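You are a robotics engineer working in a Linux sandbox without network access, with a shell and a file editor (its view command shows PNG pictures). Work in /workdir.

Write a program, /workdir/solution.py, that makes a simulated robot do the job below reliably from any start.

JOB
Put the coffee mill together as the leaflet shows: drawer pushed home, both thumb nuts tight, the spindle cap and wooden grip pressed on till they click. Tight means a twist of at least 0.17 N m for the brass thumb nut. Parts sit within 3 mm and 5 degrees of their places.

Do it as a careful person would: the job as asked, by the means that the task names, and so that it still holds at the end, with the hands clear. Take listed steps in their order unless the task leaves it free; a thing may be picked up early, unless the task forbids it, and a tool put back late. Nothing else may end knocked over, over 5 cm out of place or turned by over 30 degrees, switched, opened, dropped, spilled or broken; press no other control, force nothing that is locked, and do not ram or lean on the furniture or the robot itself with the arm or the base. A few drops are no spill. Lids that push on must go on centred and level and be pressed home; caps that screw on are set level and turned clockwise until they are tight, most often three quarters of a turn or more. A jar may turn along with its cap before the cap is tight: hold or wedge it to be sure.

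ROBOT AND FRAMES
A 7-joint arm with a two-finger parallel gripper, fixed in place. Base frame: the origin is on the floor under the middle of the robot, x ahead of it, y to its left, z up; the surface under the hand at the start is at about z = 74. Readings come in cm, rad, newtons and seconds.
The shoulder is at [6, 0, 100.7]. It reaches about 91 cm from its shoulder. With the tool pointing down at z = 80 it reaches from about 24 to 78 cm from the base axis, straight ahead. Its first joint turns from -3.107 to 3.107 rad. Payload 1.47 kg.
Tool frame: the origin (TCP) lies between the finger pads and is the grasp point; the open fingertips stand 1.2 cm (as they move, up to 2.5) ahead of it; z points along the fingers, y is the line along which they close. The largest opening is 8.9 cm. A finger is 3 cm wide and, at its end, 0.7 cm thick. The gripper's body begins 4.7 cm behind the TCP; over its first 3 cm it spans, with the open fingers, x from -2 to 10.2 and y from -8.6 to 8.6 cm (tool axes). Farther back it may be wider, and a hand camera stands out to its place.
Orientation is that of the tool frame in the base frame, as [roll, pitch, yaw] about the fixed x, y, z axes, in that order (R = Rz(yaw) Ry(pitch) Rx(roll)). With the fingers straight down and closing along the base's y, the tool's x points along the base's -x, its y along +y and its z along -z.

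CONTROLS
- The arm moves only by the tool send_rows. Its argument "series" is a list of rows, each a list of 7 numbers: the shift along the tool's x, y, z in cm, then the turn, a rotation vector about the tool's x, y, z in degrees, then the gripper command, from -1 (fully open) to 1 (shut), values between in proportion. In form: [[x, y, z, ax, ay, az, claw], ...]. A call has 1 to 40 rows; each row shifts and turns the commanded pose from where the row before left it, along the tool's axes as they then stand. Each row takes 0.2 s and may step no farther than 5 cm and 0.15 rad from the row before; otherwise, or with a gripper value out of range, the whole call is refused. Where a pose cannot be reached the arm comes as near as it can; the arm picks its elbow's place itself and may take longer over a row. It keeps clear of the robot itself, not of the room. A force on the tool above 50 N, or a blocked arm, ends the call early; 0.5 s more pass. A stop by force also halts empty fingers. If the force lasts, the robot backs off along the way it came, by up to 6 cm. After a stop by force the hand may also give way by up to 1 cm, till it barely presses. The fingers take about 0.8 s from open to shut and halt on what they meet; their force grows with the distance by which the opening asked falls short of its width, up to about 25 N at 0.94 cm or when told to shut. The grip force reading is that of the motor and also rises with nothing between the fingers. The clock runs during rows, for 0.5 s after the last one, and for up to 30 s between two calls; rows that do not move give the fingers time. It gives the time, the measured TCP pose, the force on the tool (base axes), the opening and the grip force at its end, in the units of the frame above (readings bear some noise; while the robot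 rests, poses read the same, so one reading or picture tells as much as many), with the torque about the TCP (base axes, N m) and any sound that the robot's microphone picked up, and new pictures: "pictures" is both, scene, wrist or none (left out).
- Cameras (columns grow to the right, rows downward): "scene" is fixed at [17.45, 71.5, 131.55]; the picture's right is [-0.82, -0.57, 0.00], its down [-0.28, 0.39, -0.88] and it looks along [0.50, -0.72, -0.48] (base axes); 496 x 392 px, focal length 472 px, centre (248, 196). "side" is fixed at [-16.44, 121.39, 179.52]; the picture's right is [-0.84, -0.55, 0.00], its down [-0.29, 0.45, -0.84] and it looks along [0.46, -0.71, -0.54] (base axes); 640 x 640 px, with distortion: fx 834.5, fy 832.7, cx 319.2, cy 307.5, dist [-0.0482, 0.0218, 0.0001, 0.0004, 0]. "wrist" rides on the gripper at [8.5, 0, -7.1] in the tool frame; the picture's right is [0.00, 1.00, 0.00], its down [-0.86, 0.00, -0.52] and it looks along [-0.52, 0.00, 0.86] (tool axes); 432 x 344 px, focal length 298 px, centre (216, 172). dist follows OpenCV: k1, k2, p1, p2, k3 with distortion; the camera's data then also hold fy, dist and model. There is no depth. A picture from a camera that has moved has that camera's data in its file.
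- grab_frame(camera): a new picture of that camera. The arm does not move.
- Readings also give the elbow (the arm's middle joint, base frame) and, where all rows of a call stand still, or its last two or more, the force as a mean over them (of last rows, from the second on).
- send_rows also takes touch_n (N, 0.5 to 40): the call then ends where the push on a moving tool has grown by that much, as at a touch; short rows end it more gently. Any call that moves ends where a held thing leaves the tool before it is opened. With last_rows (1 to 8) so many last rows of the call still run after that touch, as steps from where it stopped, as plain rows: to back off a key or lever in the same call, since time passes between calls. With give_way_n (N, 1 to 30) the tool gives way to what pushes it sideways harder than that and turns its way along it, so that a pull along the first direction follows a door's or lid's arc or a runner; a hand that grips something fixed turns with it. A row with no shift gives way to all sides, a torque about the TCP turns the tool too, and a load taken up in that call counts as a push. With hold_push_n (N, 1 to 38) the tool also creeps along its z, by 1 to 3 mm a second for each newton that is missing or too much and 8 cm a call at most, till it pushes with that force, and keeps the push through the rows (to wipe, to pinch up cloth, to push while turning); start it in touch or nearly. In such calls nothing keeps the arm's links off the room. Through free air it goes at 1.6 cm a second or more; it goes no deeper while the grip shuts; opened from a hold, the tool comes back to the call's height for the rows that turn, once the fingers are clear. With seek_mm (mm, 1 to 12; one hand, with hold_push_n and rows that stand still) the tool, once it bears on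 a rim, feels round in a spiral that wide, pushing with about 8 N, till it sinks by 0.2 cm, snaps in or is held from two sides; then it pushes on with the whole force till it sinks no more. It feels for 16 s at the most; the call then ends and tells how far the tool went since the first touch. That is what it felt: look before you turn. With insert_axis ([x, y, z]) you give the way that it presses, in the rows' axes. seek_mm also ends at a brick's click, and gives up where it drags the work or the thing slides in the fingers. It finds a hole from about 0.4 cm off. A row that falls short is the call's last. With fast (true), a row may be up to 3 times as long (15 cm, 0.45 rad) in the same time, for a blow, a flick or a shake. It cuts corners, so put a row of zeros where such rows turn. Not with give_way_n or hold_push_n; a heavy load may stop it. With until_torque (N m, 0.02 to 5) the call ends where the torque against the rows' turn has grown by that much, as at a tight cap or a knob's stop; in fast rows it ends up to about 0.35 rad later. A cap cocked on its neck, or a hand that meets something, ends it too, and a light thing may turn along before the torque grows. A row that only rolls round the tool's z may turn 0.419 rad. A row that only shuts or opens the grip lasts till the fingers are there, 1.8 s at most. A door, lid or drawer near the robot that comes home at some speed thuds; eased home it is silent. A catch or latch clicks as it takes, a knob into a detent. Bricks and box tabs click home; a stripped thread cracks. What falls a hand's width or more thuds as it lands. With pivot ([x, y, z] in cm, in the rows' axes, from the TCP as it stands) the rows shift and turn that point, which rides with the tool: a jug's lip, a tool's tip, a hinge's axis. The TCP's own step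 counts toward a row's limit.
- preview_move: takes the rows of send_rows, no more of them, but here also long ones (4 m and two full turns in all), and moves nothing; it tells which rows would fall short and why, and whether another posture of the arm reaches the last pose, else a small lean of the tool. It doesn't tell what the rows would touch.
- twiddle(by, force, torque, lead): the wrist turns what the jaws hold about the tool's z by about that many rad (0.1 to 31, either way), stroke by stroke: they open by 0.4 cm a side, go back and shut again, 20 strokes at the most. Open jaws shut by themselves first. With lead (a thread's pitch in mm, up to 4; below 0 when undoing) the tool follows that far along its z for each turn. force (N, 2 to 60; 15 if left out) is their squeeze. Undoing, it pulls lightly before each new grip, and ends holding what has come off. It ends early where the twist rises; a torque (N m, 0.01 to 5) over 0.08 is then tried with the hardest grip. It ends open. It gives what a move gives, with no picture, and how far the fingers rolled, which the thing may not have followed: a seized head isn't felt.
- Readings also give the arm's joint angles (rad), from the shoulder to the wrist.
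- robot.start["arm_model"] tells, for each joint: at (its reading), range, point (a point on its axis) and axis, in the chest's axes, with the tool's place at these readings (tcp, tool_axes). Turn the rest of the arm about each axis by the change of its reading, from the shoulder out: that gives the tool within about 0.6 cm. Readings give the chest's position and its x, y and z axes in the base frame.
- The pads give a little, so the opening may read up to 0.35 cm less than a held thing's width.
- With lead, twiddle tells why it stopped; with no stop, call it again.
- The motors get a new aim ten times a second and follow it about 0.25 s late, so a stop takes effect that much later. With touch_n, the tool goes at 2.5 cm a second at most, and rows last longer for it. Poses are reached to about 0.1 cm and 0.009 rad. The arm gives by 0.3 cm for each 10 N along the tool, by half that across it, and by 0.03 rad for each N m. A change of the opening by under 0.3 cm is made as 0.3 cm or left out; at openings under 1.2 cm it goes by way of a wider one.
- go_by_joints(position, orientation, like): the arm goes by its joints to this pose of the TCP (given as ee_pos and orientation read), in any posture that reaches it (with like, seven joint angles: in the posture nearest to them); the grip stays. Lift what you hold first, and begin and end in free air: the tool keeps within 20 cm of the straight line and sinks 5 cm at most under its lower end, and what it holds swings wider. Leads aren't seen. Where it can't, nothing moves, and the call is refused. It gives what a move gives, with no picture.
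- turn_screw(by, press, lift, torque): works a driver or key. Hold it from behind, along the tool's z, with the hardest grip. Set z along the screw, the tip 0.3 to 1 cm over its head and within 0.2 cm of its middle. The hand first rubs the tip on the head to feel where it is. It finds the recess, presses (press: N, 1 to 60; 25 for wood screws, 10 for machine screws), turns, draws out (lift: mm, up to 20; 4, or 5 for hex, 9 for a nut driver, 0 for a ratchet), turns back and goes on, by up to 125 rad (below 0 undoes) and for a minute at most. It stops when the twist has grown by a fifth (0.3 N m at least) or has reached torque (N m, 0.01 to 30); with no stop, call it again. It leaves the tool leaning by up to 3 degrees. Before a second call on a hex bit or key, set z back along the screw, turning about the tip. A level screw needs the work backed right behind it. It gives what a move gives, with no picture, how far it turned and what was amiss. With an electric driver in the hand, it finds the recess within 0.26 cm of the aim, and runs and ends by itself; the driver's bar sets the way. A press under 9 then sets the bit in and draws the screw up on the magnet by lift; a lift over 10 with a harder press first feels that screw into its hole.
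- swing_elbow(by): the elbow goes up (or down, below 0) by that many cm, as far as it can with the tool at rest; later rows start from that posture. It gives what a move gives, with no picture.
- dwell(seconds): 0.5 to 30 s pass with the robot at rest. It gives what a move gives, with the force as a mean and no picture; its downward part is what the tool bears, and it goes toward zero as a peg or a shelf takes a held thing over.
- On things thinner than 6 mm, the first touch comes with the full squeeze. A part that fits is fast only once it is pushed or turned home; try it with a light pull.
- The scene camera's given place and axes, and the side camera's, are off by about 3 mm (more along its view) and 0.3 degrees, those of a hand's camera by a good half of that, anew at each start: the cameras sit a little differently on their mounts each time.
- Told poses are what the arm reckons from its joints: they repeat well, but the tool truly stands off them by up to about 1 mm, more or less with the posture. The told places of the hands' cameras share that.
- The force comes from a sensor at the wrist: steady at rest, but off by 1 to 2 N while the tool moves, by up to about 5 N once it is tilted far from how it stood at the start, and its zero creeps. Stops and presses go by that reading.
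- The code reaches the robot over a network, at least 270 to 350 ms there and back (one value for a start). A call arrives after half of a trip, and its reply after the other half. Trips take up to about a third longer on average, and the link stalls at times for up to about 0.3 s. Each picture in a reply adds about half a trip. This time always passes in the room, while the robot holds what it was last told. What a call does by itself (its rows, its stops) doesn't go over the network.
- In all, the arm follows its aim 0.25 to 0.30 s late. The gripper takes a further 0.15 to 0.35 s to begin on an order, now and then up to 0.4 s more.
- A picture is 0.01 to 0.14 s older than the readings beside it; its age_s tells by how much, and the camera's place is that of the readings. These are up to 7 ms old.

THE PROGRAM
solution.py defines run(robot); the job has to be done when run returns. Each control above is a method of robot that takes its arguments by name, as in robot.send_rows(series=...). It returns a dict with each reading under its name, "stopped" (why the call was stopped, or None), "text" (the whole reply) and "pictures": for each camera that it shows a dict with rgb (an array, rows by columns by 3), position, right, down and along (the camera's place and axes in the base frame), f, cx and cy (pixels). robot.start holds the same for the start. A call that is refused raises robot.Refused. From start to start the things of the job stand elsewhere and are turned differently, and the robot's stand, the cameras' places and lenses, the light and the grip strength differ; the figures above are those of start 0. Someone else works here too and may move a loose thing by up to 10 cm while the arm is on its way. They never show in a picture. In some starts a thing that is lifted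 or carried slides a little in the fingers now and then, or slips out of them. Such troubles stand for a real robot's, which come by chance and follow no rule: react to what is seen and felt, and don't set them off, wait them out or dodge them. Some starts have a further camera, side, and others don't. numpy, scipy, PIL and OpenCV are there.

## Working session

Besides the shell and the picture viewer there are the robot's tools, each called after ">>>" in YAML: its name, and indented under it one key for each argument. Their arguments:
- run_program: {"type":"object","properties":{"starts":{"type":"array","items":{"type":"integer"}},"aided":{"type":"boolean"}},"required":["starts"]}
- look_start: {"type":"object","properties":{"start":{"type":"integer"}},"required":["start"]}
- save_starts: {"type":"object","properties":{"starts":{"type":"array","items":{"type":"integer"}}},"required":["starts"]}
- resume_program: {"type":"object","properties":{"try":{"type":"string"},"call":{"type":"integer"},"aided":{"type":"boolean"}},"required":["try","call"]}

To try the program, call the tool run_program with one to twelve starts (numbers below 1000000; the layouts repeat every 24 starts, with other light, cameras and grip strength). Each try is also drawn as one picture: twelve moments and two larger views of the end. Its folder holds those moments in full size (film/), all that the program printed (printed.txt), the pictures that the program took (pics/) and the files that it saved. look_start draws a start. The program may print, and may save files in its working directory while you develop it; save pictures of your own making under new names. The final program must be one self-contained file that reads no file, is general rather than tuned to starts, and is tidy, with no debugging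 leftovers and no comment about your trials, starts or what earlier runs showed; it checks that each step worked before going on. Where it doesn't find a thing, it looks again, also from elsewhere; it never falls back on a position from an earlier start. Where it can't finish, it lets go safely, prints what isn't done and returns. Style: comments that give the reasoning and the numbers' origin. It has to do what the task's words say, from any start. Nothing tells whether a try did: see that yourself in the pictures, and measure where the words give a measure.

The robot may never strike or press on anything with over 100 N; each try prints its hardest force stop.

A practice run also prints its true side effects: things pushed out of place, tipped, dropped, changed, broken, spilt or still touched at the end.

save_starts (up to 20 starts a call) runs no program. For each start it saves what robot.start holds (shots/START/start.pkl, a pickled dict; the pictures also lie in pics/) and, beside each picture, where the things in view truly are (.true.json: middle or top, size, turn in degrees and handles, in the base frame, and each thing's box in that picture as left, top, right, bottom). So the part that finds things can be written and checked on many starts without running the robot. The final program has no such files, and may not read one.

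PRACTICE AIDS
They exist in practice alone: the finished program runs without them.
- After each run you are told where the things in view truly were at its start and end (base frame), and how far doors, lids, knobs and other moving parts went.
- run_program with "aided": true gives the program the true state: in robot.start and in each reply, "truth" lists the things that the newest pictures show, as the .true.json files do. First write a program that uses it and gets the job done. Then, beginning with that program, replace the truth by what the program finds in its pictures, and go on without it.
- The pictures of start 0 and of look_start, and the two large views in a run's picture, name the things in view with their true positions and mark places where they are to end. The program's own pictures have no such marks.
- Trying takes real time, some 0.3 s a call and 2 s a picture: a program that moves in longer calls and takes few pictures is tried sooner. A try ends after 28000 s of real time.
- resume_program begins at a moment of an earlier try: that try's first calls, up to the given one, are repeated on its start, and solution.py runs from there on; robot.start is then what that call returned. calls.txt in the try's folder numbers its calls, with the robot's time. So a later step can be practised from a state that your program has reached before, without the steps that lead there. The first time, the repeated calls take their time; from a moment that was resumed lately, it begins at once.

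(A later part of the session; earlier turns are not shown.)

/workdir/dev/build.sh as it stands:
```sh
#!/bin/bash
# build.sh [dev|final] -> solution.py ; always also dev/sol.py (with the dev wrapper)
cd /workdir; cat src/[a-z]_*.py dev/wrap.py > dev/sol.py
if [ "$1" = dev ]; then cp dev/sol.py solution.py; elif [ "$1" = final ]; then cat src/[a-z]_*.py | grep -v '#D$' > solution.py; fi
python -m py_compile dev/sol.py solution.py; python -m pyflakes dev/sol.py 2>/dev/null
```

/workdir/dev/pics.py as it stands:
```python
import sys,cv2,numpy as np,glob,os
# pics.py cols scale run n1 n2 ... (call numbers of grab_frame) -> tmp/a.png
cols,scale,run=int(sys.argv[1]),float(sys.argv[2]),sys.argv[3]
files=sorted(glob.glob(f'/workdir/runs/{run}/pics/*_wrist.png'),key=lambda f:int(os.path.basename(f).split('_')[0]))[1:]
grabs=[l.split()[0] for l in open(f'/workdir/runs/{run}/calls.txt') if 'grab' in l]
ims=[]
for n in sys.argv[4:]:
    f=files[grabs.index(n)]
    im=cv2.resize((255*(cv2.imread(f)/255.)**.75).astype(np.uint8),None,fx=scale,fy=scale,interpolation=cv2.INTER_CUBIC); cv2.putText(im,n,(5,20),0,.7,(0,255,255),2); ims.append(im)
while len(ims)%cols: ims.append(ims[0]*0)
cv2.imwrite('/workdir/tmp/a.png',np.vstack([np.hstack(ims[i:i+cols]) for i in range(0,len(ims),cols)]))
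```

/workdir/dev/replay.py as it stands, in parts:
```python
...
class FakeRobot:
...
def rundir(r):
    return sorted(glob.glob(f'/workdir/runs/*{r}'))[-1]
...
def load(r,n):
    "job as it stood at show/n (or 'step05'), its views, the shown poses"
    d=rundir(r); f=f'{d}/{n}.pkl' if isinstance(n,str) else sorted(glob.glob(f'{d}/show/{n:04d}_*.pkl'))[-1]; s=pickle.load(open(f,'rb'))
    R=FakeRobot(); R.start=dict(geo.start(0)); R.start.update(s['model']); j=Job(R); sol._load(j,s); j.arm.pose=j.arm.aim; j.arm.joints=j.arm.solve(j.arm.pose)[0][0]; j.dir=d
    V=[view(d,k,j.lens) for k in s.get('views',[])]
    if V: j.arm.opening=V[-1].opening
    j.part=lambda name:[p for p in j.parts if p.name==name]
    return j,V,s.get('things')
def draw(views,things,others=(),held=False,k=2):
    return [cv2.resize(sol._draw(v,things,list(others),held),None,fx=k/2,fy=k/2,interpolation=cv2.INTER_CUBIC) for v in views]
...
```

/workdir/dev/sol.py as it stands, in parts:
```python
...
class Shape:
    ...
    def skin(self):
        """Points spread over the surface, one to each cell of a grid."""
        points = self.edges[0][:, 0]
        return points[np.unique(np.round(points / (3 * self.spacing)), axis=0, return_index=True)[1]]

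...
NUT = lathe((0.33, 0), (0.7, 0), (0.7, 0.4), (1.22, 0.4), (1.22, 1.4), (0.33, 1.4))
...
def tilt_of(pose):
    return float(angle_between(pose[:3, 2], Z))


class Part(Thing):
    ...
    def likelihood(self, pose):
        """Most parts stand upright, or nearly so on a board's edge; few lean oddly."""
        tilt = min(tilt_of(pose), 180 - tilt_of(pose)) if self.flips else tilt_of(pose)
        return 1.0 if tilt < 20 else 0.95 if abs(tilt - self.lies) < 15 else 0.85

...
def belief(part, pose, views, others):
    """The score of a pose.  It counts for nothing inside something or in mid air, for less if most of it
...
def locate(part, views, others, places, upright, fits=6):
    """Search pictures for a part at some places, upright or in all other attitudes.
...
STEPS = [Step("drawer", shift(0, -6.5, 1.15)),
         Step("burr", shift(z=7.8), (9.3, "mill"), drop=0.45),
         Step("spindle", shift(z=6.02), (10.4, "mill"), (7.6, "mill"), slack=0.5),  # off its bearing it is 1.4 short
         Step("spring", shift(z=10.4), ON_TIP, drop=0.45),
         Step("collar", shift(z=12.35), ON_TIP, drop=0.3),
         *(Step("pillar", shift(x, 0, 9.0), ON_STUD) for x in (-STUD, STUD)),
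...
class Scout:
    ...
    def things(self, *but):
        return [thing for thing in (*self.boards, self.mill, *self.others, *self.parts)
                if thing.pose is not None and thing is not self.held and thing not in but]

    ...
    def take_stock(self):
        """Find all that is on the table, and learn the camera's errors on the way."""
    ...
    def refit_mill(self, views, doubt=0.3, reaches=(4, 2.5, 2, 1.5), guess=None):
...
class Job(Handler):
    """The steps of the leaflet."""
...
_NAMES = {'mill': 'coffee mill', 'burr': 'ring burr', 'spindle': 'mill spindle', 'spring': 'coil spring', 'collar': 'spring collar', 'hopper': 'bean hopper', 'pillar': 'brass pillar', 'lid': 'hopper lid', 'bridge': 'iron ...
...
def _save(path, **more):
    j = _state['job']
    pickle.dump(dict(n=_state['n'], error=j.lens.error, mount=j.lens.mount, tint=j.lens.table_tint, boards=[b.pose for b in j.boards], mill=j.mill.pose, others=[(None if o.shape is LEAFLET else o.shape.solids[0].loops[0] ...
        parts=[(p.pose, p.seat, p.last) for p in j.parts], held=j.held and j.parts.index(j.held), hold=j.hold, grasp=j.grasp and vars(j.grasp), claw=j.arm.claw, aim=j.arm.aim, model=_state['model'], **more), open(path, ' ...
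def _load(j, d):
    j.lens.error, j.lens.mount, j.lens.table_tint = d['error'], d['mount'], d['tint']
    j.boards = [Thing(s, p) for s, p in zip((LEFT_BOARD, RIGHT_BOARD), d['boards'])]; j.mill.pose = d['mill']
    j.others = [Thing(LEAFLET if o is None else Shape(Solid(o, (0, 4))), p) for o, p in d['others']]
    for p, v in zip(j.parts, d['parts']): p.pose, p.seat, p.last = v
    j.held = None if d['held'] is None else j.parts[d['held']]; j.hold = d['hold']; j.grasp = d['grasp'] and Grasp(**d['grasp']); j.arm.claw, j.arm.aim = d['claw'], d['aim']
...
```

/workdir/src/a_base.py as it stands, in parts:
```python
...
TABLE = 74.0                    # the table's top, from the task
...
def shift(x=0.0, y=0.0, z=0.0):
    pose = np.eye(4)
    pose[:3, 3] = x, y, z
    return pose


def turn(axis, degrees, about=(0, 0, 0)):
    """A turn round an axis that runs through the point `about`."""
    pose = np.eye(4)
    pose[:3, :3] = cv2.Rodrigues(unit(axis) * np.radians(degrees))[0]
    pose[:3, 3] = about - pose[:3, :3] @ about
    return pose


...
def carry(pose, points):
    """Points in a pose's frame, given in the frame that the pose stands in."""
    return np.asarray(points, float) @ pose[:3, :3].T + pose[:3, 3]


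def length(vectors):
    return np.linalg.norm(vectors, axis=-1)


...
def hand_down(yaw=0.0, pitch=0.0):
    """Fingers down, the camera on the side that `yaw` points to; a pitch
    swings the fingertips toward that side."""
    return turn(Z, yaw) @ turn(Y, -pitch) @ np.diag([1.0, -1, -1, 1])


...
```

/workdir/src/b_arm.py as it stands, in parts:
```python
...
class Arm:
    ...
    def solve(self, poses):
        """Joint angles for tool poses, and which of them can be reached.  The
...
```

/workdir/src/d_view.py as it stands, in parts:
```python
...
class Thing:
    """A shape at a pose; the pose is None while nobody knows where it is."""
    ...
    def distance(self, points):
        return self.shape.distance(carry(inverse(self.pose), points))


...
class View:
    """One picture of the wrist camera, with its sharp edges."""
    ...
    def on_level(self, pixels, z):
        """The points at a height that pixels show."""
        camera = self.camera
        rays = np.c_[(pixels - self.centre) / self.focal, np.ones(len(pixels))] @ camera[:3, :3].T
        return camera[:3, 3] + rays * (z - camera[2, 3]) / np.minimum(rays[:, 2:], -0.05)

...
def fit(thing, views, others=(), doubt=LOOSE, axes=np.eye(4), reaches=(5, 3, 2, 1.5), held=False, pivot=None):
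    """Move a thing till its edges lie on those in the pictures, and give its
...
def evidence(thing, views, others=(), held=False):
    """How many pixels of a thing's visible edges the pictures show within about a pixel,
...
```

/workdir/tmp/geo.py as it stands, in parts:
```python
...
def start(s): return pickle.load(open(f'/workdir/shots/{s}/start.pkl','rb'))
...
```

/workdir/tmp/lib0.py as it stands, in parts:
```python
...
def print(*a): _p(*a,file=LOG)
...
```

View /workdir/tmp/a.png

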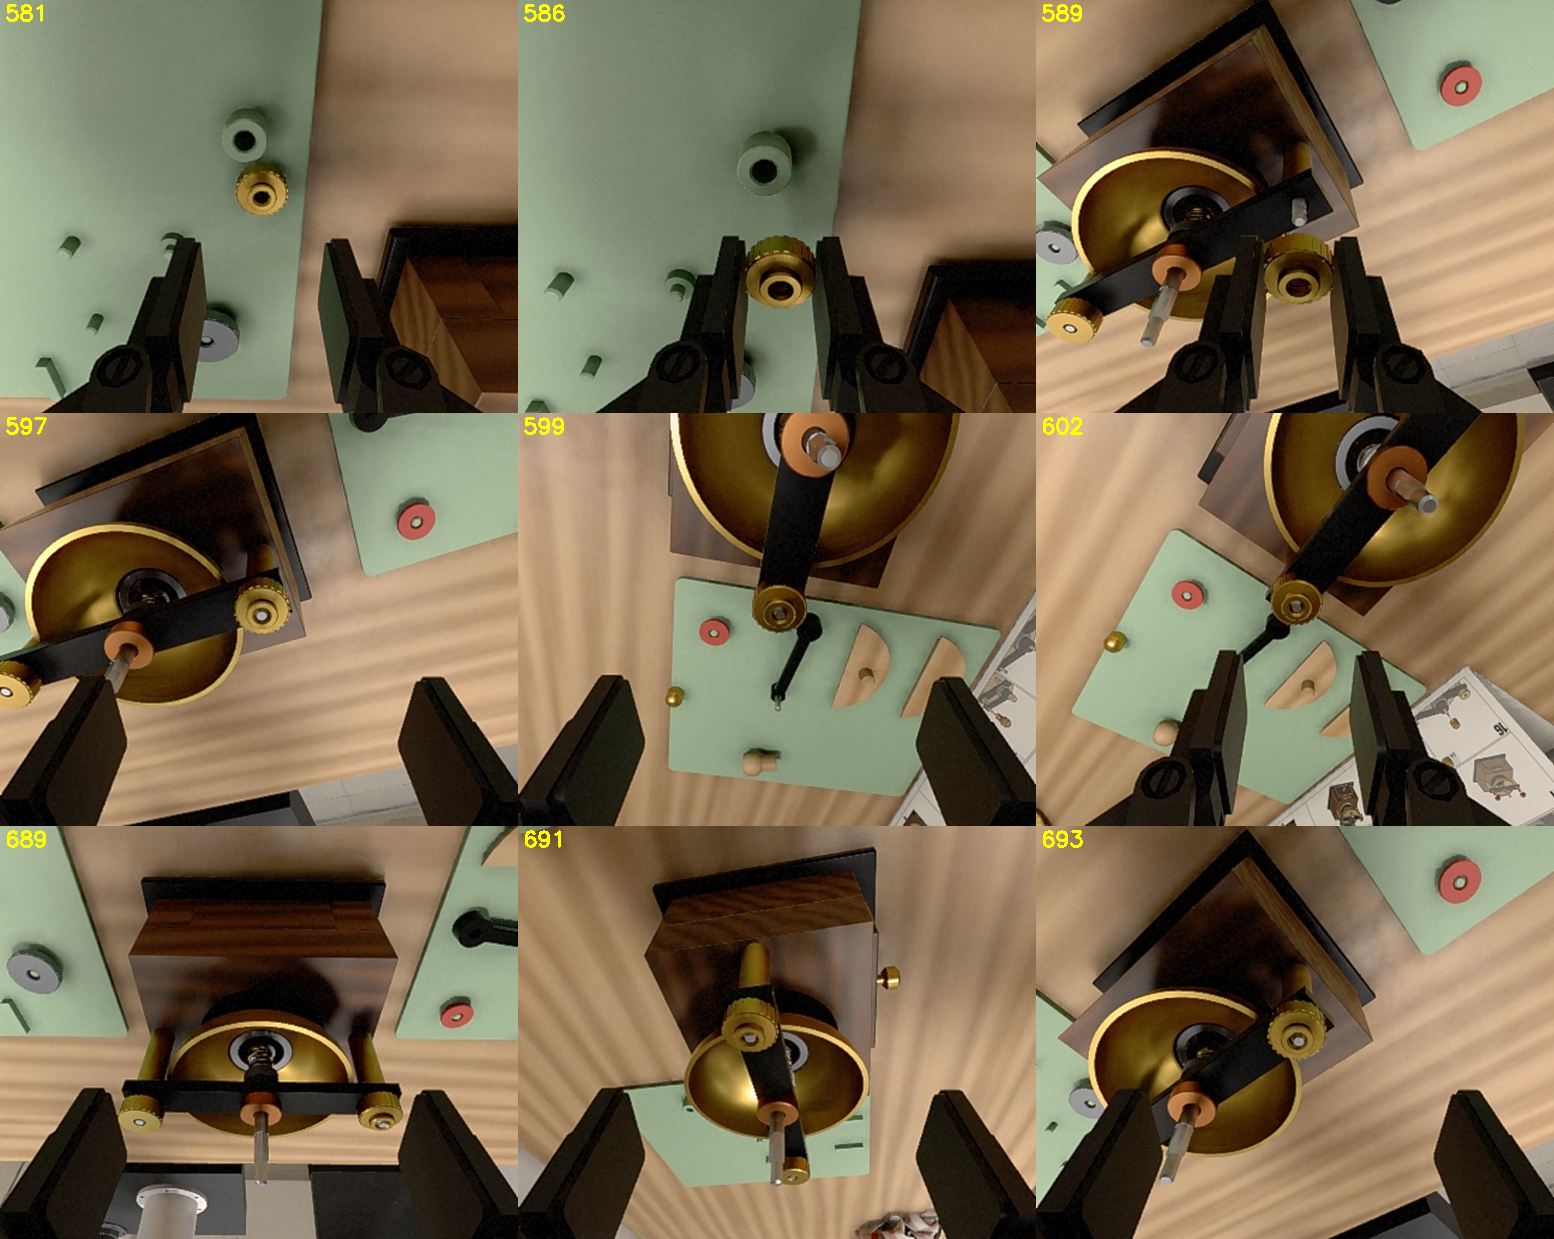

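```bash
cd /workdir && grep -h "confirm \(nut\|bush\|cap\|grip\)" runs/0[34]*/log.txt | awk '{t=$NF; b=(t<20?"up":t>160?"down":"side"); c[$4" "b]++} END {for (k in c) print k, c[k]}' | sort; grep "confirm \(nut\|bush\|cap\|grip\)" runs/0[234]*/log.txt | awk '$NF>160' | cut -c1-160 | head -20; grep grab runs/046_start255/calls.txt | awk '$2>780 && $2<1150' | awk '{printf "%s:%d ", $1,$2}'; cat runs/046_start258/pics/005_wrist.json
```

```text
bush down 9
bush side 5
bush up 85
cap down 16
cap side 17
cap up 128
grip down 30
grip side 177
grip up 82
nut down 17
nut side 14
nut up 123
runs/032_start120/log.txt:1239.8 #675 confirm bush [0.78, 0.78, 0.78] (array([58.35, 31.21, 74.74]), 2)
runs/032_start120/log.txt:1349.4 #738 confirm bush [0.74, 0.73, 0.74] (array([43.98, 39.93, 74.75]), 4)
runs/032_start120/log.txt:1420.1 #780 confirm bush [0.72, 0.73, 0.73] (array([42.05, 35.97, 74.72]), 4)
runs/032_start120/log.txt:1454.9 #801 confirm bush [0.72, 0.79, 0.8] (array([42.03, 39.93, 74.68]), 2)
runs/032_start120/log.txt:1490.0 #822 confirm bush [0.83] (array([37.98, 39.91, 74.77]), 2)
runs/032_start120/log.txt:1525.1 #843 confirm bush [0.8] (array([42.01, 39.83, 74.74]), 2)
runs/032_start120/log.txt:1560.5 #864 confirm bush [0.83] (array([38.  , 39.92, 74.76]), 2)
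runs/032_start121/log.txt:1291.1 #735 confirm bush [0.78, 0.79, 0.45] (array([59.79, 43.96, 74.69]), 3)
runs/032_start121/log.txt:1377.5 #778 confirm nut [0.79, 0.78, 0.78] (array([50.69, 36.78, 75.49]), 3)
runs/032_start121/log.txt:1553.0 #855 confirm nut [0.0, 0.0, 0.79] (array([51.99, 45.26, 74.65]), 4)
runs/032_start139/log.txt:1803.2 #965 confirm nut [0.82] (array([54.3 , 42.79, 75.4 ]), 3)
runs/033_start120/log.txt: 895.3 #485 confirm bush [0.76, 0.69, 0.71] (array([58.33, 31.24, 74.7 ]), 2)
runs/033_start120/log.txt:1081.0 #593 confirm bush [0.76, 0.76, 0.36] (array([ 38.18, -12.1 ,  74.75]), 2)
runs/033_start120/log.txt:1171.3 #646 confirm nut [0.8] (array([60.87, 25.27, 75.46]), 2)
runs/033_start120/log.txt:1336.7 #722 confirm nut [0.78, 0.78, 0.77] (array([62.96, 36.73, 74.66]), 2)
runs/033_start120/log.txt:1783.2 #952 confirm cap [0.68, 0.67, 0.67] (array([ 65.58, -45.28,  75.65]), 5)
runs/033_start120/log.txt:1864.7 #993 confirm grip [0.59, 0.0, 0.59] (array([ 48.77, -47.57,  75.38]), 89)
runs/033_start120/log.txt:1981.2 #1049 confirm grip [0.48, 0.31, 0.48] (array([ 55.83, -11.02,  91.48]), 178)
runs/033_start120/log.txt:2005.5 #1058 confirm grip [0.49, 0.26, 0.5] (array([ 55.8 , -11.01,  91.51]), 177)
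runs/033_start120/log.txt:2030.4 #1067 confirm grip [0.49, 0.27, 0.48] (array([ 55.82, -11.03,  91.5 ]), 177)
424:782 427:790 432:799 435:803 440:813 451:833 453:837 456:841 458:845 461:849 466:859 471:867 473:870 475:872 477:876 481:881 485:886 489:912 492:916 494:918 496:922 499:926 502:934 504:940 506:943 508:946 510:948 512:951 514:953 516:956 518:957 520:960 522:962 524:965 527:969 530:973 532:976 534:978 536:980 538:982 540:984 542:986 544:988 546:990 548:999 550:1002 554:1008 556:1012 560:1020 562:1023 564:1026 566:1029 570:1035 574:1041 578:1067 581:1072 583:1075 585:1078 588:1082 591:1090 593:1096 595:1098 597:1101 599:1103 601:1106 603:1109 605:1111 607:1113 609:1116 611:1119 613:1121 616:1125 619:1129 621:1132 623:1134 625:1136 627:1138 629:1140 631:1142 633:1144 635:1146 {"position": [31.92, -35.5, 108.03], "right": [-0.8093, -0.5873, 0.0039], "down": [-0.579, 0.7991, 0.1618], "along": [-0.0981, 0.1287, -0.9868], "f": 298.1, "cx": 216.0, "cy": 172.0, "age_s": 0.127}
```

View /workdir/runs/046_start255/film.png

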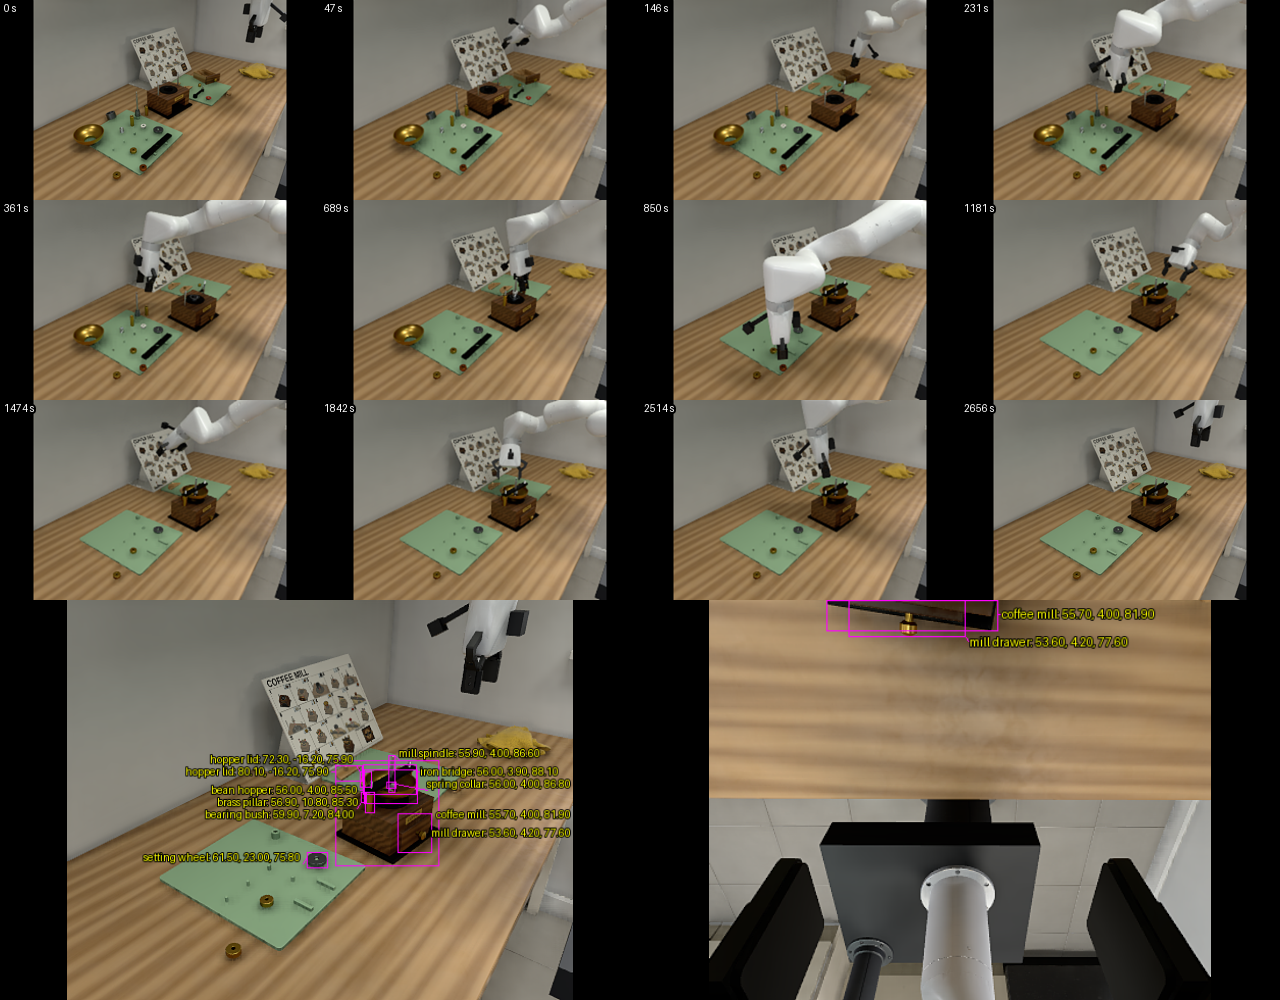

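```bash
cd /workdir && python dev/pics.py 4 0.9 046_start255 461 466 471 473 475 477 481 485 489 492 494 496; sed -n '460,472p' runs/046_start255/calls.txt
```

```text
460 849.6 s go_by_joints
461 849.9 s grab_frame
462 853.0 s send_rows
463 855.1 s send_rows
464 856.6 s send_rows
465 858.6 s send_rows
466 859.0 s grab_frame
467 861.3 s go_by_joints
468 862.4 s send_rows
469 865.0 s go_by_joints
470 867.1 s send_rows
471 867.5 s grab_frame
472 870.1 s go_by_joints
```

View /workdir/tmp/a.png

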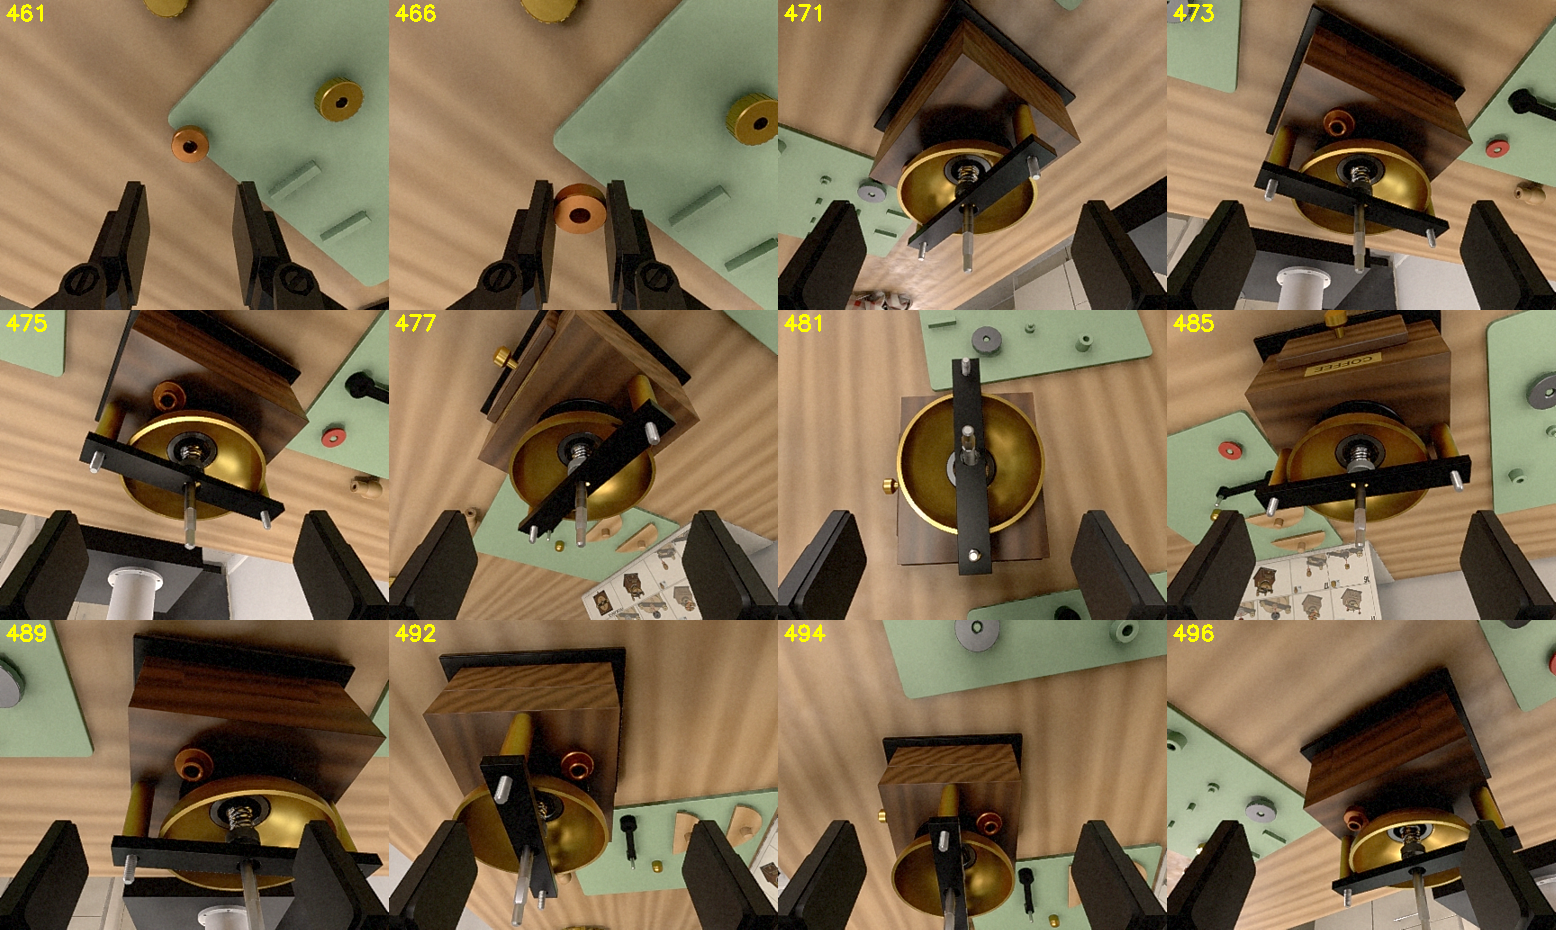

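```bash
cd /workdir && grep grab runs/046_start259/calls.txt | awk '$2>1480 && $2<1800' | awk '{printf "%s:%d ", $1,$2}'
```

```text
784:1483 789:1493 794:1501 796:1504 798:1507 800:1510 802:1512 804:1515 806:1531 809:1536 811:1538 814:1543 816:1547 818:1549 820:1551 822:1553 824:1555 826:1558 828:1560 830:1562 832:1565 834:1567 836:1570 839:1574 842:1578 844:1581 846:1583 848:1585 850:1587 852:1589 854:1591 856:1593 858:1595 860:1601 863:1606 866:1610 868:1613 870:1616 872:1619 874:1622 876:1627 878:1645 881:1650 884:1654 886:1657 889:1663 891:1666 893:1668 895:1670 897:1672 899:1674 901:1677 903:1679 905:1681 907:1684 909:1686 912:1690 915:1694 917:1697 919:1699 921:1702 923:1704 925:1706 927:1708 929:1710 931:1712 934:1721 936:1724 938:1727 940:1730 942:1733 944:1739 946:1757 948:1761 951:1765 953:1768 956:1773 958:1776 960:1778 962:1780 964:1782 966:1785 968:1787 970:1789 972:1792 974:1795 976:1797 
```

View /workdir/runs/046_start259/film.png

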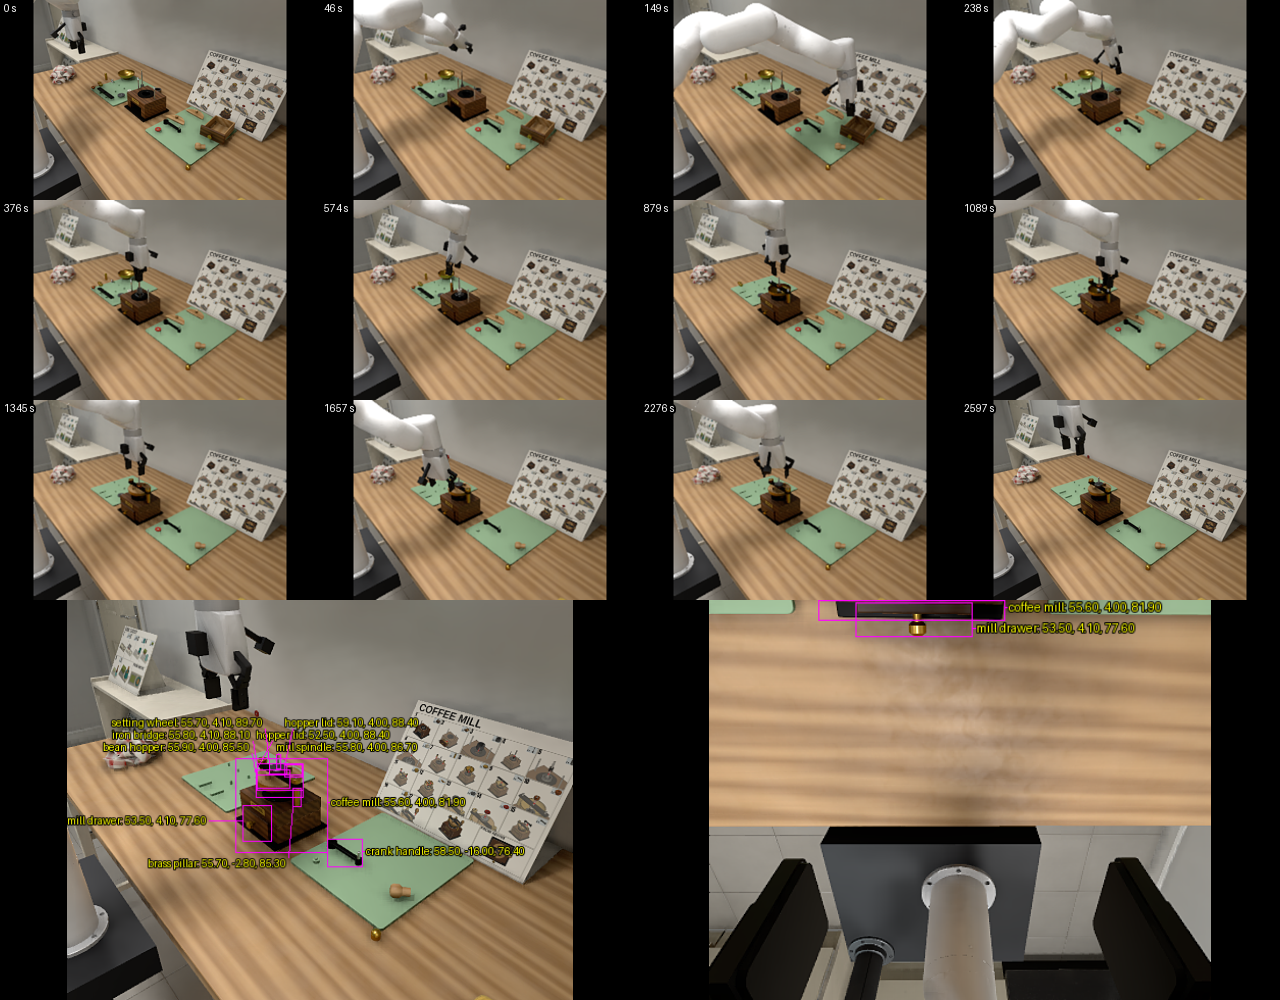

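```bash
cd /workdir && grep grab runs/046_start259/calls.txt | awk '$2>1330 && $2<1490' | awk '{printf "%s:%d ", $1,$2}'; sed -n '783,794p' runs/046_start259/calls.txt | tr '\n' ';'
```

```text
716:1345 718:1348 720:1352 723:1358 726:1363 731:1373 734:1378 744:1396 746:1401 749:1406 752:1411 755:1416 760:1426 767:1438 769:1441 771:1444 773:1447 775:1450 777:1455 779:1473 781:1476 784:1483 783 1483.2 s go_by_joints;784 1483.6 s grab_frame;785 1486.7 s send_rows;786 1488.8 s send_rows;787 1490.8 s send_rows;788 1492.8 s send_rows;789 1493.2 s grab_frame;790 1496.2 s go_by_joints;791 1497.3 s send_rows;792 1499.3 s go_by_joints;793 1501.4 s send_rows;794 1501.7 s grab_frame;
```

```bash
cd /workdir && python dev/pics.py 4 0.9 046_start259 755 760 767 779 781 784 789 794; sed -n '759,767p' runs/046_start259/calls.txt | tr '\n' ';'
```

```text
759 1425.9 s send_rows;760 1426.2 s grab_frame;761 1428.1 s go_by_joints;762 1430.6 s go_by_joints;763 1432.2 s go_by_joints;764 1434.1 s send_rows;765 1436.1 s go_by_joints;766 1438.2 s send_rows;767 1438.6 s grab_frame;
```

View /workdir/tmp/a.png

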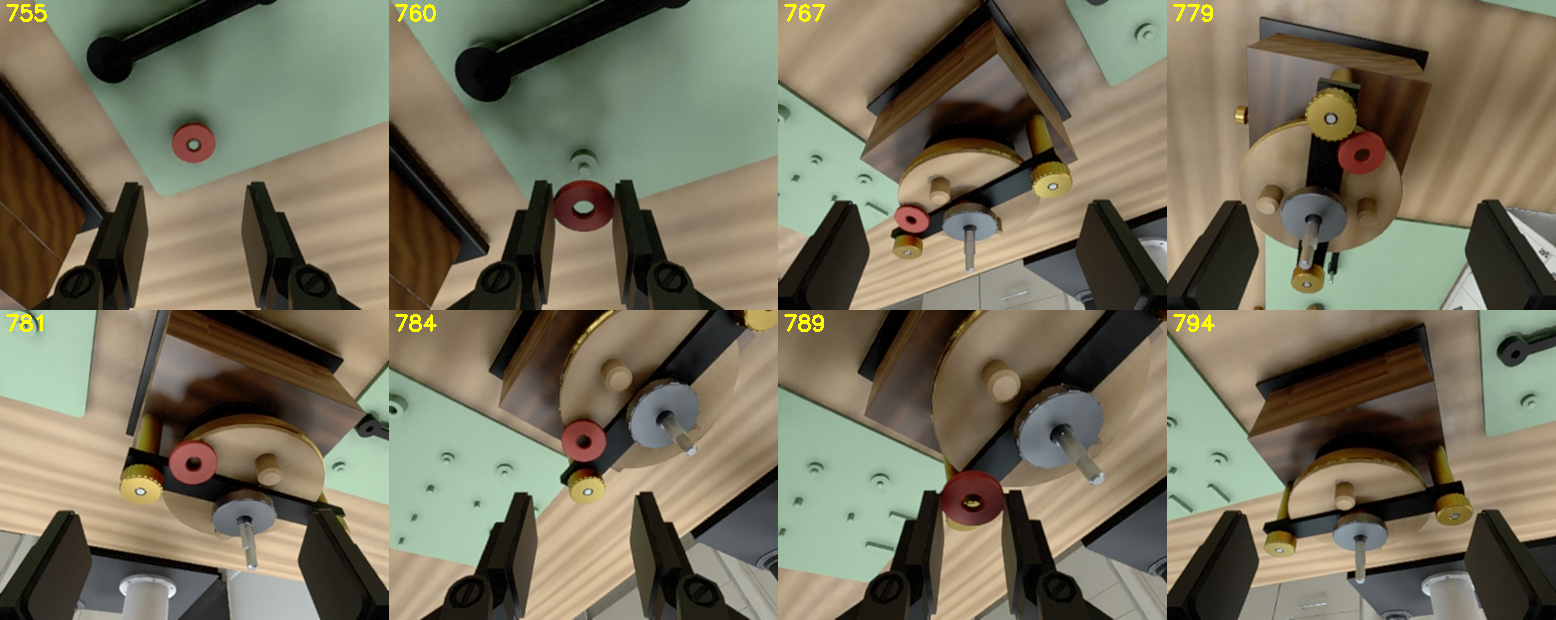

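```bash
cd /workdir && export OMP_NUM_THREADS=1 OPENBLAS_NUM_THREADS=1 && bash dev/build.sh; cat > dev/raw.py <<'E'
"replay of tries of the final build, from their pics/ folder"
from replay import *
import json,os
class Raw:
    def __init__(s,run):
        s.dir=rundir(run); s.files=sorted(glob.glob(s.dir+'/pics/*_wrist.png'),key=lambda f:int(os.path.basename(f).split('_')[0]))[1:]
        s.grabs=[int(l.split()[0]) for l in open(s.dir+'/calls.txt') if 'grab' in l]
        R=FakeRobot(); R.start=dict(geo.start(0)); s.j=j=Job(R); j.dir=s.dir
        j.part=lambda name:[p for p in j.parts if p.name==name]
        j.arm.pose=j.arm.aim=shift(45,0,110)@hand_down(); j.arm.joints=j.arm.solve(j.arm.pose)[0][0]
        f=s.dir+'/stock.pkl'
        if os.path.exists(f): sol._load(j,pickle.load(open(f,'rb'))); j.first_survey=[s.view(n) for n in s.grabs[:21]]; return
        j.survey=lambda:[s.view(n) for n in s.grabs[:21]]; j.look_at=lambda *a,**k:[s.view(n) for n in s.grabs[21:26]]
        j.inspect=lambda *a:None; j.search_table=lambda *a:None
        j.take_stock(); del j.survey,j.look_at,j.inspect,j.search_table
        sol._state['model']={}; sol._save(f)
    def view(s,n,opening=8.89):
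        f=s.files[s.grabs.index(n)]; d=json.load(open(f[:-3]+'json')); d['rgb']=cv2.imread(f)[...,::-1].copy()
        v=View(d,s.j.lens,opening); v.number=n; return v
    def seat(s,upto,calls,pose):
        j=s.j; j.mill.pose=pose; j.refit_mill([s.view(n) for n in calls],1.0,(8,5,3,2))
        for st in STEPS[:upto]:
            p=next(p for p in j.parts if p.name==st.name and p.seat is None); p.seat=st.seat; p.pose=j.mill.pose@st.seat
E
cat > tmp/t10.py <<'E'
import sys; sys.path.insert(0,'/workdir/dev')
from raw import *
r=Raw('046_start258'); j=r.j
print([n for n in r.grabs if 540<n<590])
r.seat(11,[563,565,689,691],shift(56.1,-16,74)@turn(Z,-90))
p=j.part('nut')[1] if j.part('nut')[1].seat is None else j.part('nut')[0]
V=[r.view(576),r.view(578)]
for yaw in [0]:
    place=V[0].on_level(np.array([[216,172.]]),75.5)[0]
    for up in (True,False):
        w,pose=locate(p,V,j.things(p),[place],up,4); print(up,w,carry(pose,p.shape.middle),tilt_of(pose),evidence(Thing(NUT,pose),V,j.things(p)))
    ims=draw(V,[Thing(NUT,pose)],k=2)
    f=Thing(NUT,pose@turn(Y,180,NUT.middle)@shift(z=-0.4*0)); fit(f,V,j.things(p),(1,1,.5,15,15,15)); print(f.middle,tilt_of(f.pose),evidence(f,V,j.things(p)),belief(p,f.pose,V,j.things(p)))
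    ims+=draw(V,[f],k=2)
cv2.imwrite('tmp/a.png',np.hstack([i[220:470,310:560] for i in ims]))
E
python tmp/t10.py 2>&1 | tail -12
```

```text
   0.0 #0 lens [-0.08  0.17  0.18] [-0.22 -0.07 -0.38] missing []
[542, 545, 548, 550, 553, 558, 563, 565, 568, 570, 572, 574, 576, 578, 581, 586, 589]
   0.0 #0 mill 0.38 moved [-0.05 -0.05] -0.4
True 0.659144862528456 [66.66 -0.33 75.02] 4.339590452780797 (355.46309152612764, 496.8972090318475)
False 0.6920767397375206 [66.66 -0.33 75.02] 2.8806070357890294 (372.84600426608245, 498.80762815443586)
[66.74 -0.41 75.18] 177.44669634443255 (366.8696708477753, 655.5316232138207) 0.4467917676501216
peak MB 180
```

View /workdir/tmp/a.png

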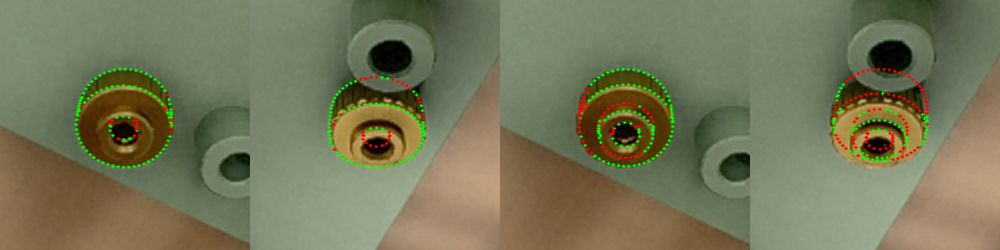

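```bash
cd /workdir && export OMP_NUM_THREADS=1 OPENBLAS_NUM_THREADS=1 && cat > tmp/t11.py <<'E'
import sys; sys.path.insert(0,'/workdir/dev')
from raw import *
sol._log=None
def both(p,pose,V,others):
    band=(p.pinches[0].foot+p.pinches[0].top)/2
    out=[]
    for start in (pose,pose@turn(Y,180,band)):
        g=Thing(p.shape,start); fit(g,V,others,(.3,.3,.3,5,5,5),reaches=(3,2,1.5))
        f,t=evidence(g,V,others); skin=carry(g.pose,p.shape.skin)
        gap=min([skin[:,2].min()-TABLE]+[o.distance(skin).min() for o in others])
        out.append((round(tilt_of(g.pose)),round(f),round(t),round(gap,2),round(belief(p,g.pose,V,others)/p.likelihood(g.pose),2)))
    return out
r=Raw('046_start258'); j=r.j; p=j.part('nut')[1]; V=[r.view(576),r.view(578)]
place=V[0].on_level(np.array([[216,172.]]),75.5)[0]
print('258',both(p,locate(p,V,j.things(p),[place],False,4)[1],V,j.things(p)))
res=[]
for f in sorted(glob.glob('runs/04*/show/*_confirm_*.pkl')+glob.glob('runs/03[3-9]*/show/*_confirm_*.pkl')):
    name=f[:-4].split('_')[-1]
    if name not in('nut','bush','cap'): continue
    run=f.split('/')[1]; n=int(f.split('/')[-1][:4])
    try: j,V,T=load(run,n)
    except Exception as e: continue
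    p=min(j.part(name),key=lambda q:999 if q.pose is None else length(q.pose[:3,3]-T[0][:3,3]))
    mid=carry(T[0],p.shape.middle)
    tr=[x for v in V for x in v.truth if x['name']==sol._NAMES[name] and length(x['centre']-mid)<1.2]
    if not tr: continue
    o=both(p,T[0],V,j.things(p)); res.append((name,run,n,tr[0]['tilt'],o))
pickle.dump(res,open('tmp/flip.pkl','wb'))
print(len(res))
for name,run,n,t,o in res:
    a,b=o; d=(b[1]-.5*b[2])-(a[1]-.5*a[2])
    if d>-15 or abs(a[0]-t)>30 or t>100: print(name,run,n,'true',round(t),o,round(d))
E
python tmp/t11.py 2>&1 | tail -50
```

```text
258 [(6, 250, 322, -0.4, 0.33), (177, 342, 465, -0.13, 0.36)]
86
bush 034_start145 620 true 0 [(163, 277, 688, -0.17, 0.1), (17, 249, 448, -0.33, 0.06)] 92
peak MB 216
```

```bash
cd /workdir && export OMP_NUM_THREADS=1 OPENBLAS_NUM_THREADS=1 && sed -i 's/^r=Raw(.046_start258.); j=r.j;/r=Raw("046_start258"); j=r.j; r.seat(11,[689,691],shift(56.1,-16,74)@turn(Z,-90));/; s/    if not tr: continue/    tr=tr or [dict(tilt=-1)]/' tmp/t11.py && sed -i 's/    if d>-15 or abs.*/    if d>-45 or a[0]>100: print(name,run,n,"true",round(t),o,round(d))/' tmp/t11.py && python tmp/t11.py 2>&1 | tail -50; python - <<'E'
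import pickle,numpy as np
R=pickle.load(open('/workdir/tmp/flip.pkl','rb'))
for nm in('nut','bush','cap'):
    d=[(b[1]-.5*b[2])-(a[1]-.5*a[2]) for n,_,_,t,(a,b) in R if n==nm]; print(nm,len(d),np.percentile(d,[0,10,50,90,97,100]).round())
E
```

```text
cap 034_start163 2763 true -1 [(2, 238, 341, -0.04, 0.7), (178, 272, 431, -0.59, 0.52)] -11
cap 037_start164 1024 true -1 [(3, 245, 336, -0.04, 0.73), (179, 288, 421, -0.37, 0.64)] 0
cap 037_start167 917 true -1 [(3, 239, 340, -0.06, 0.7), (178, 263, 418, -0.4, 0.58)] -15
cap 037_start167 943 true -1 [(4, 254, 341, -0.07, 0.74), (177, 255, 416, -0.4, 0.57)] -36
cap 037_start172 814 true -1 [(5, 251, 339, -0.06, 0.74), (178, 271, 423, -0.61, 0.52)] -22
cap 037_start173 884 true -1 [(87, 250, 377, -0.08, 0.66), (89, 212, 370, -0.34, 0.54)] -34
cap 037_start175 899 true -1 [(3, 228, 321, -0.08, 0.71), (178, 251, 420, -0.59, 0.49)] -26
cap 037_start176 806 true -1 [(1, 264, 339, -0.0, 0.78), (179, 309, 434, -0.38, 0.66)] -2
cap 037_start179 892 true -1 [(3, 233, 342, -0.02, 0.68), (179, 266, 426, -0.38, 0.58)] -9
cap 037_start180 773 true -1 [(3, 234, 323, -0.08, 0.72), (178, 257, 425, -0.6, 0.5)] -28
cap 037_start183 843 true -1 [(3, 243, 342, -0.11, 0.71), (179, 268, 420, -0.37, 0.59)] -14
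cap 037_start184 848 true -1 [(88, 273, 364, -0.04, 0.75), (90, 234, 357, -0.08, 0.65)] -36
cap 039_start192 814 true -1 [(5, 250, 349, -0.05, 0.72), (173, 293, 447, -0.36, 0.62)] -6
cap 039_start194 800 true -1 [(6, 246, 351, -0.04, 0.7), (177, 258, 430, -0.59, 0.5)] -28
cap 039_start195 872 true -1 [(3, 260, 342, -0.09, 0.76), (179, 305, 436, -0.65, 0.55)] -2
cap 039_start198 826 true -1 [(4, 246, 332, -0.08, 0.74), (177, 295, 428, -0.4, 0.64)] 1
cap 039_start201 873 true -1 [(5, 141, 346, 0.27, 0.39), (177, 152, 446, -0.29, 0.32)] -39
cap 039_start201 886 true -1 [(3, 235, 335, -0.11, 0.7), (177, 277, 433, -0.37, 0.6)] -7
cap 039_start202 767 true -1 [(4, 262, 339, -0.07, 0.77), (177, 267, 414, -0.37, 0.6)] -32
cap 039_start205 823 true -1 [(4, 248, 343, -0.04, 0.72), (178, 249, 418, -0.37, 0.55)] -36
cap 039_start213 812 true -1 [(4, 238, 337, -0.03, 0.71), (177, 275, 427, -0.34, 0.61)] -8
cap 039_start214 834 true -1 [(5, 167, 235, -0.16, 0.7), (177, 216, 352, -0.4, 0.56)] -10
cap 040_start196 846 true -1 [(4, 249, 344, -0.05, 0.72), (178, 286, 438, -0.62, 0.53)] -10
cap 040_start199 853 true -1 [(5, 244, 318, -0.08, 0.77), (177, 263, 397, -0.62, 0.54)] -20
cap 040_start203 832 true -1 [(4, 243, 342, -0.08, 0.71), (178, 251, 417, -0.4, 0.55)] -30
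cap 040_start206 855 true -1 [(1, 258, 337, -0.05, 0.76), (178, 288, 436, -0.4, 0.61)] -20
cap 040_start206 882 true -1 [(1, 251, 342, -0.06, 0.73), (178, 290, 440, -0.4, 0.61)] -10
cap 040_start209 838 true -1 [(4, 247, 334, -0.03, 0.74), (179, 259, 409, -0.38, 0.59)] -26
cap 040_start211 773 true -1 [(3, 212, 350, -0.05, 0.6), (178, 260, 448, -0.69, 0.44)] -1
cap 040_start213 766 true -1 [(2, 253, 342, 0.03, 0.74), (179, 279, 423, -0.33, 0.62)] -14
cap 040_start215 940 true -1 [(2, 246, 344, 0.01, 0.71), (178, 291, 431, -0.35, 0.64)] 2
cap 040_start227 879 true -1 [(3, 249, 340, -0.04, 0.73), (177, 293, 420, -0.33, 0.66)] 4
nut 040_start230 619 true -1 [(123, 128, 392, -0.1, 0.21), (55, 120, 453, -0.02, 0.12)] -38
nut 040_start230 625 true -1 [(64, 112, 497, -0.35, 0.19), (115, 101, 434, -0.31, 0.21)] 20
cap 040_start230 910 true -1 [(5, 242, 333, -0.09, 0.73), (177, 277, 432, -0.38, 0.6)] -14
nut 040_start237 467 true -1 [(106, 129, 414, -0.37, 0.17), (75, 94, 359, -0.35, 0.14)] -8
cap 040_start237 814 true -1 [(3, 244, 339, -0.03, 0.72), (179, 270, 417, -0.38, 0.6)] -13
cap 044_start210 881 true -1 [(4, 253, 348, -0.06, 0.73), (178, 281, 436, -0.38, 0.6)] -16
cap 044_start240 795 true -1 [(3, 265, 338, -0.08, 0.78), (178, 296, 431, -0.39, 0.63)] -16
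cap 044_start242 786 true -1 [(4, 256, 343, -0.05, 0.75), (178, 301, 436, -0.58, 0.57)] -2
cap 044_start243 930 true -1 [(5, 240, 344, -0.05, 0.7), (178, 261, 426, -0.62, 0.5)] -20
cap 044_start244 795 true -1 [(4, 249, 340, -0.07, 0.73), (178, 273, 427, -0.65, 0.51)] -20
cap 044_start245 831 true -1 [(88, 286, 409, -0.03, 0.7), (88, 194, 285, -0.21, 0.67)] -30
cap 044_start246 886 true -1 [(4, 223, 320, -0.14, 0.69), (178, 271, 433, -0.4, 0.58)] -8
nut 044_start247 604 true -1 [(135, 160, 555, -0.35, 0.2), (45, 145, 447, -0.38, 0.22)] 39
cap 044_start247 870 true -1 [(4, 246, 320, -0.08, 0.76), (177, 260, 410, -0.56, 0.53)] -31
cap 044_start248 843 true -1 [(3, 255, 337, -0.07, 0.76), (178, 304, 431, -0.39, 0.65)] 2
cap 044_start249 835 true -1 [(2, 247, 340, -0.06, 0.72), (179, 283, 427, -0.4, 0.61)] -8
cap 044_start251 923 true -1 [(4, 238, 349, -0.09, 0.68), (178, 268, 431, -0.4, 0.57)] -11
peak MB 247
nut 150 [-178. -162. -144. -118.  -69.   39.]
bush 87 [-222. -205. -187. -147.  -78.   92.]
cap 161 [-76. -44. -22.  -4.   1.  36.]
```

>>> save_starts:
  starts: [255,258]

```text
shots/255: start.pkl, pics/000_scene.true.json, pics/000_wrist.true.json, pics/000_side.true.json
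shots/258: start.pkl, pics/000_scene.true.json, pics/000_wrist.true.json, pics/000_side.true.json
```

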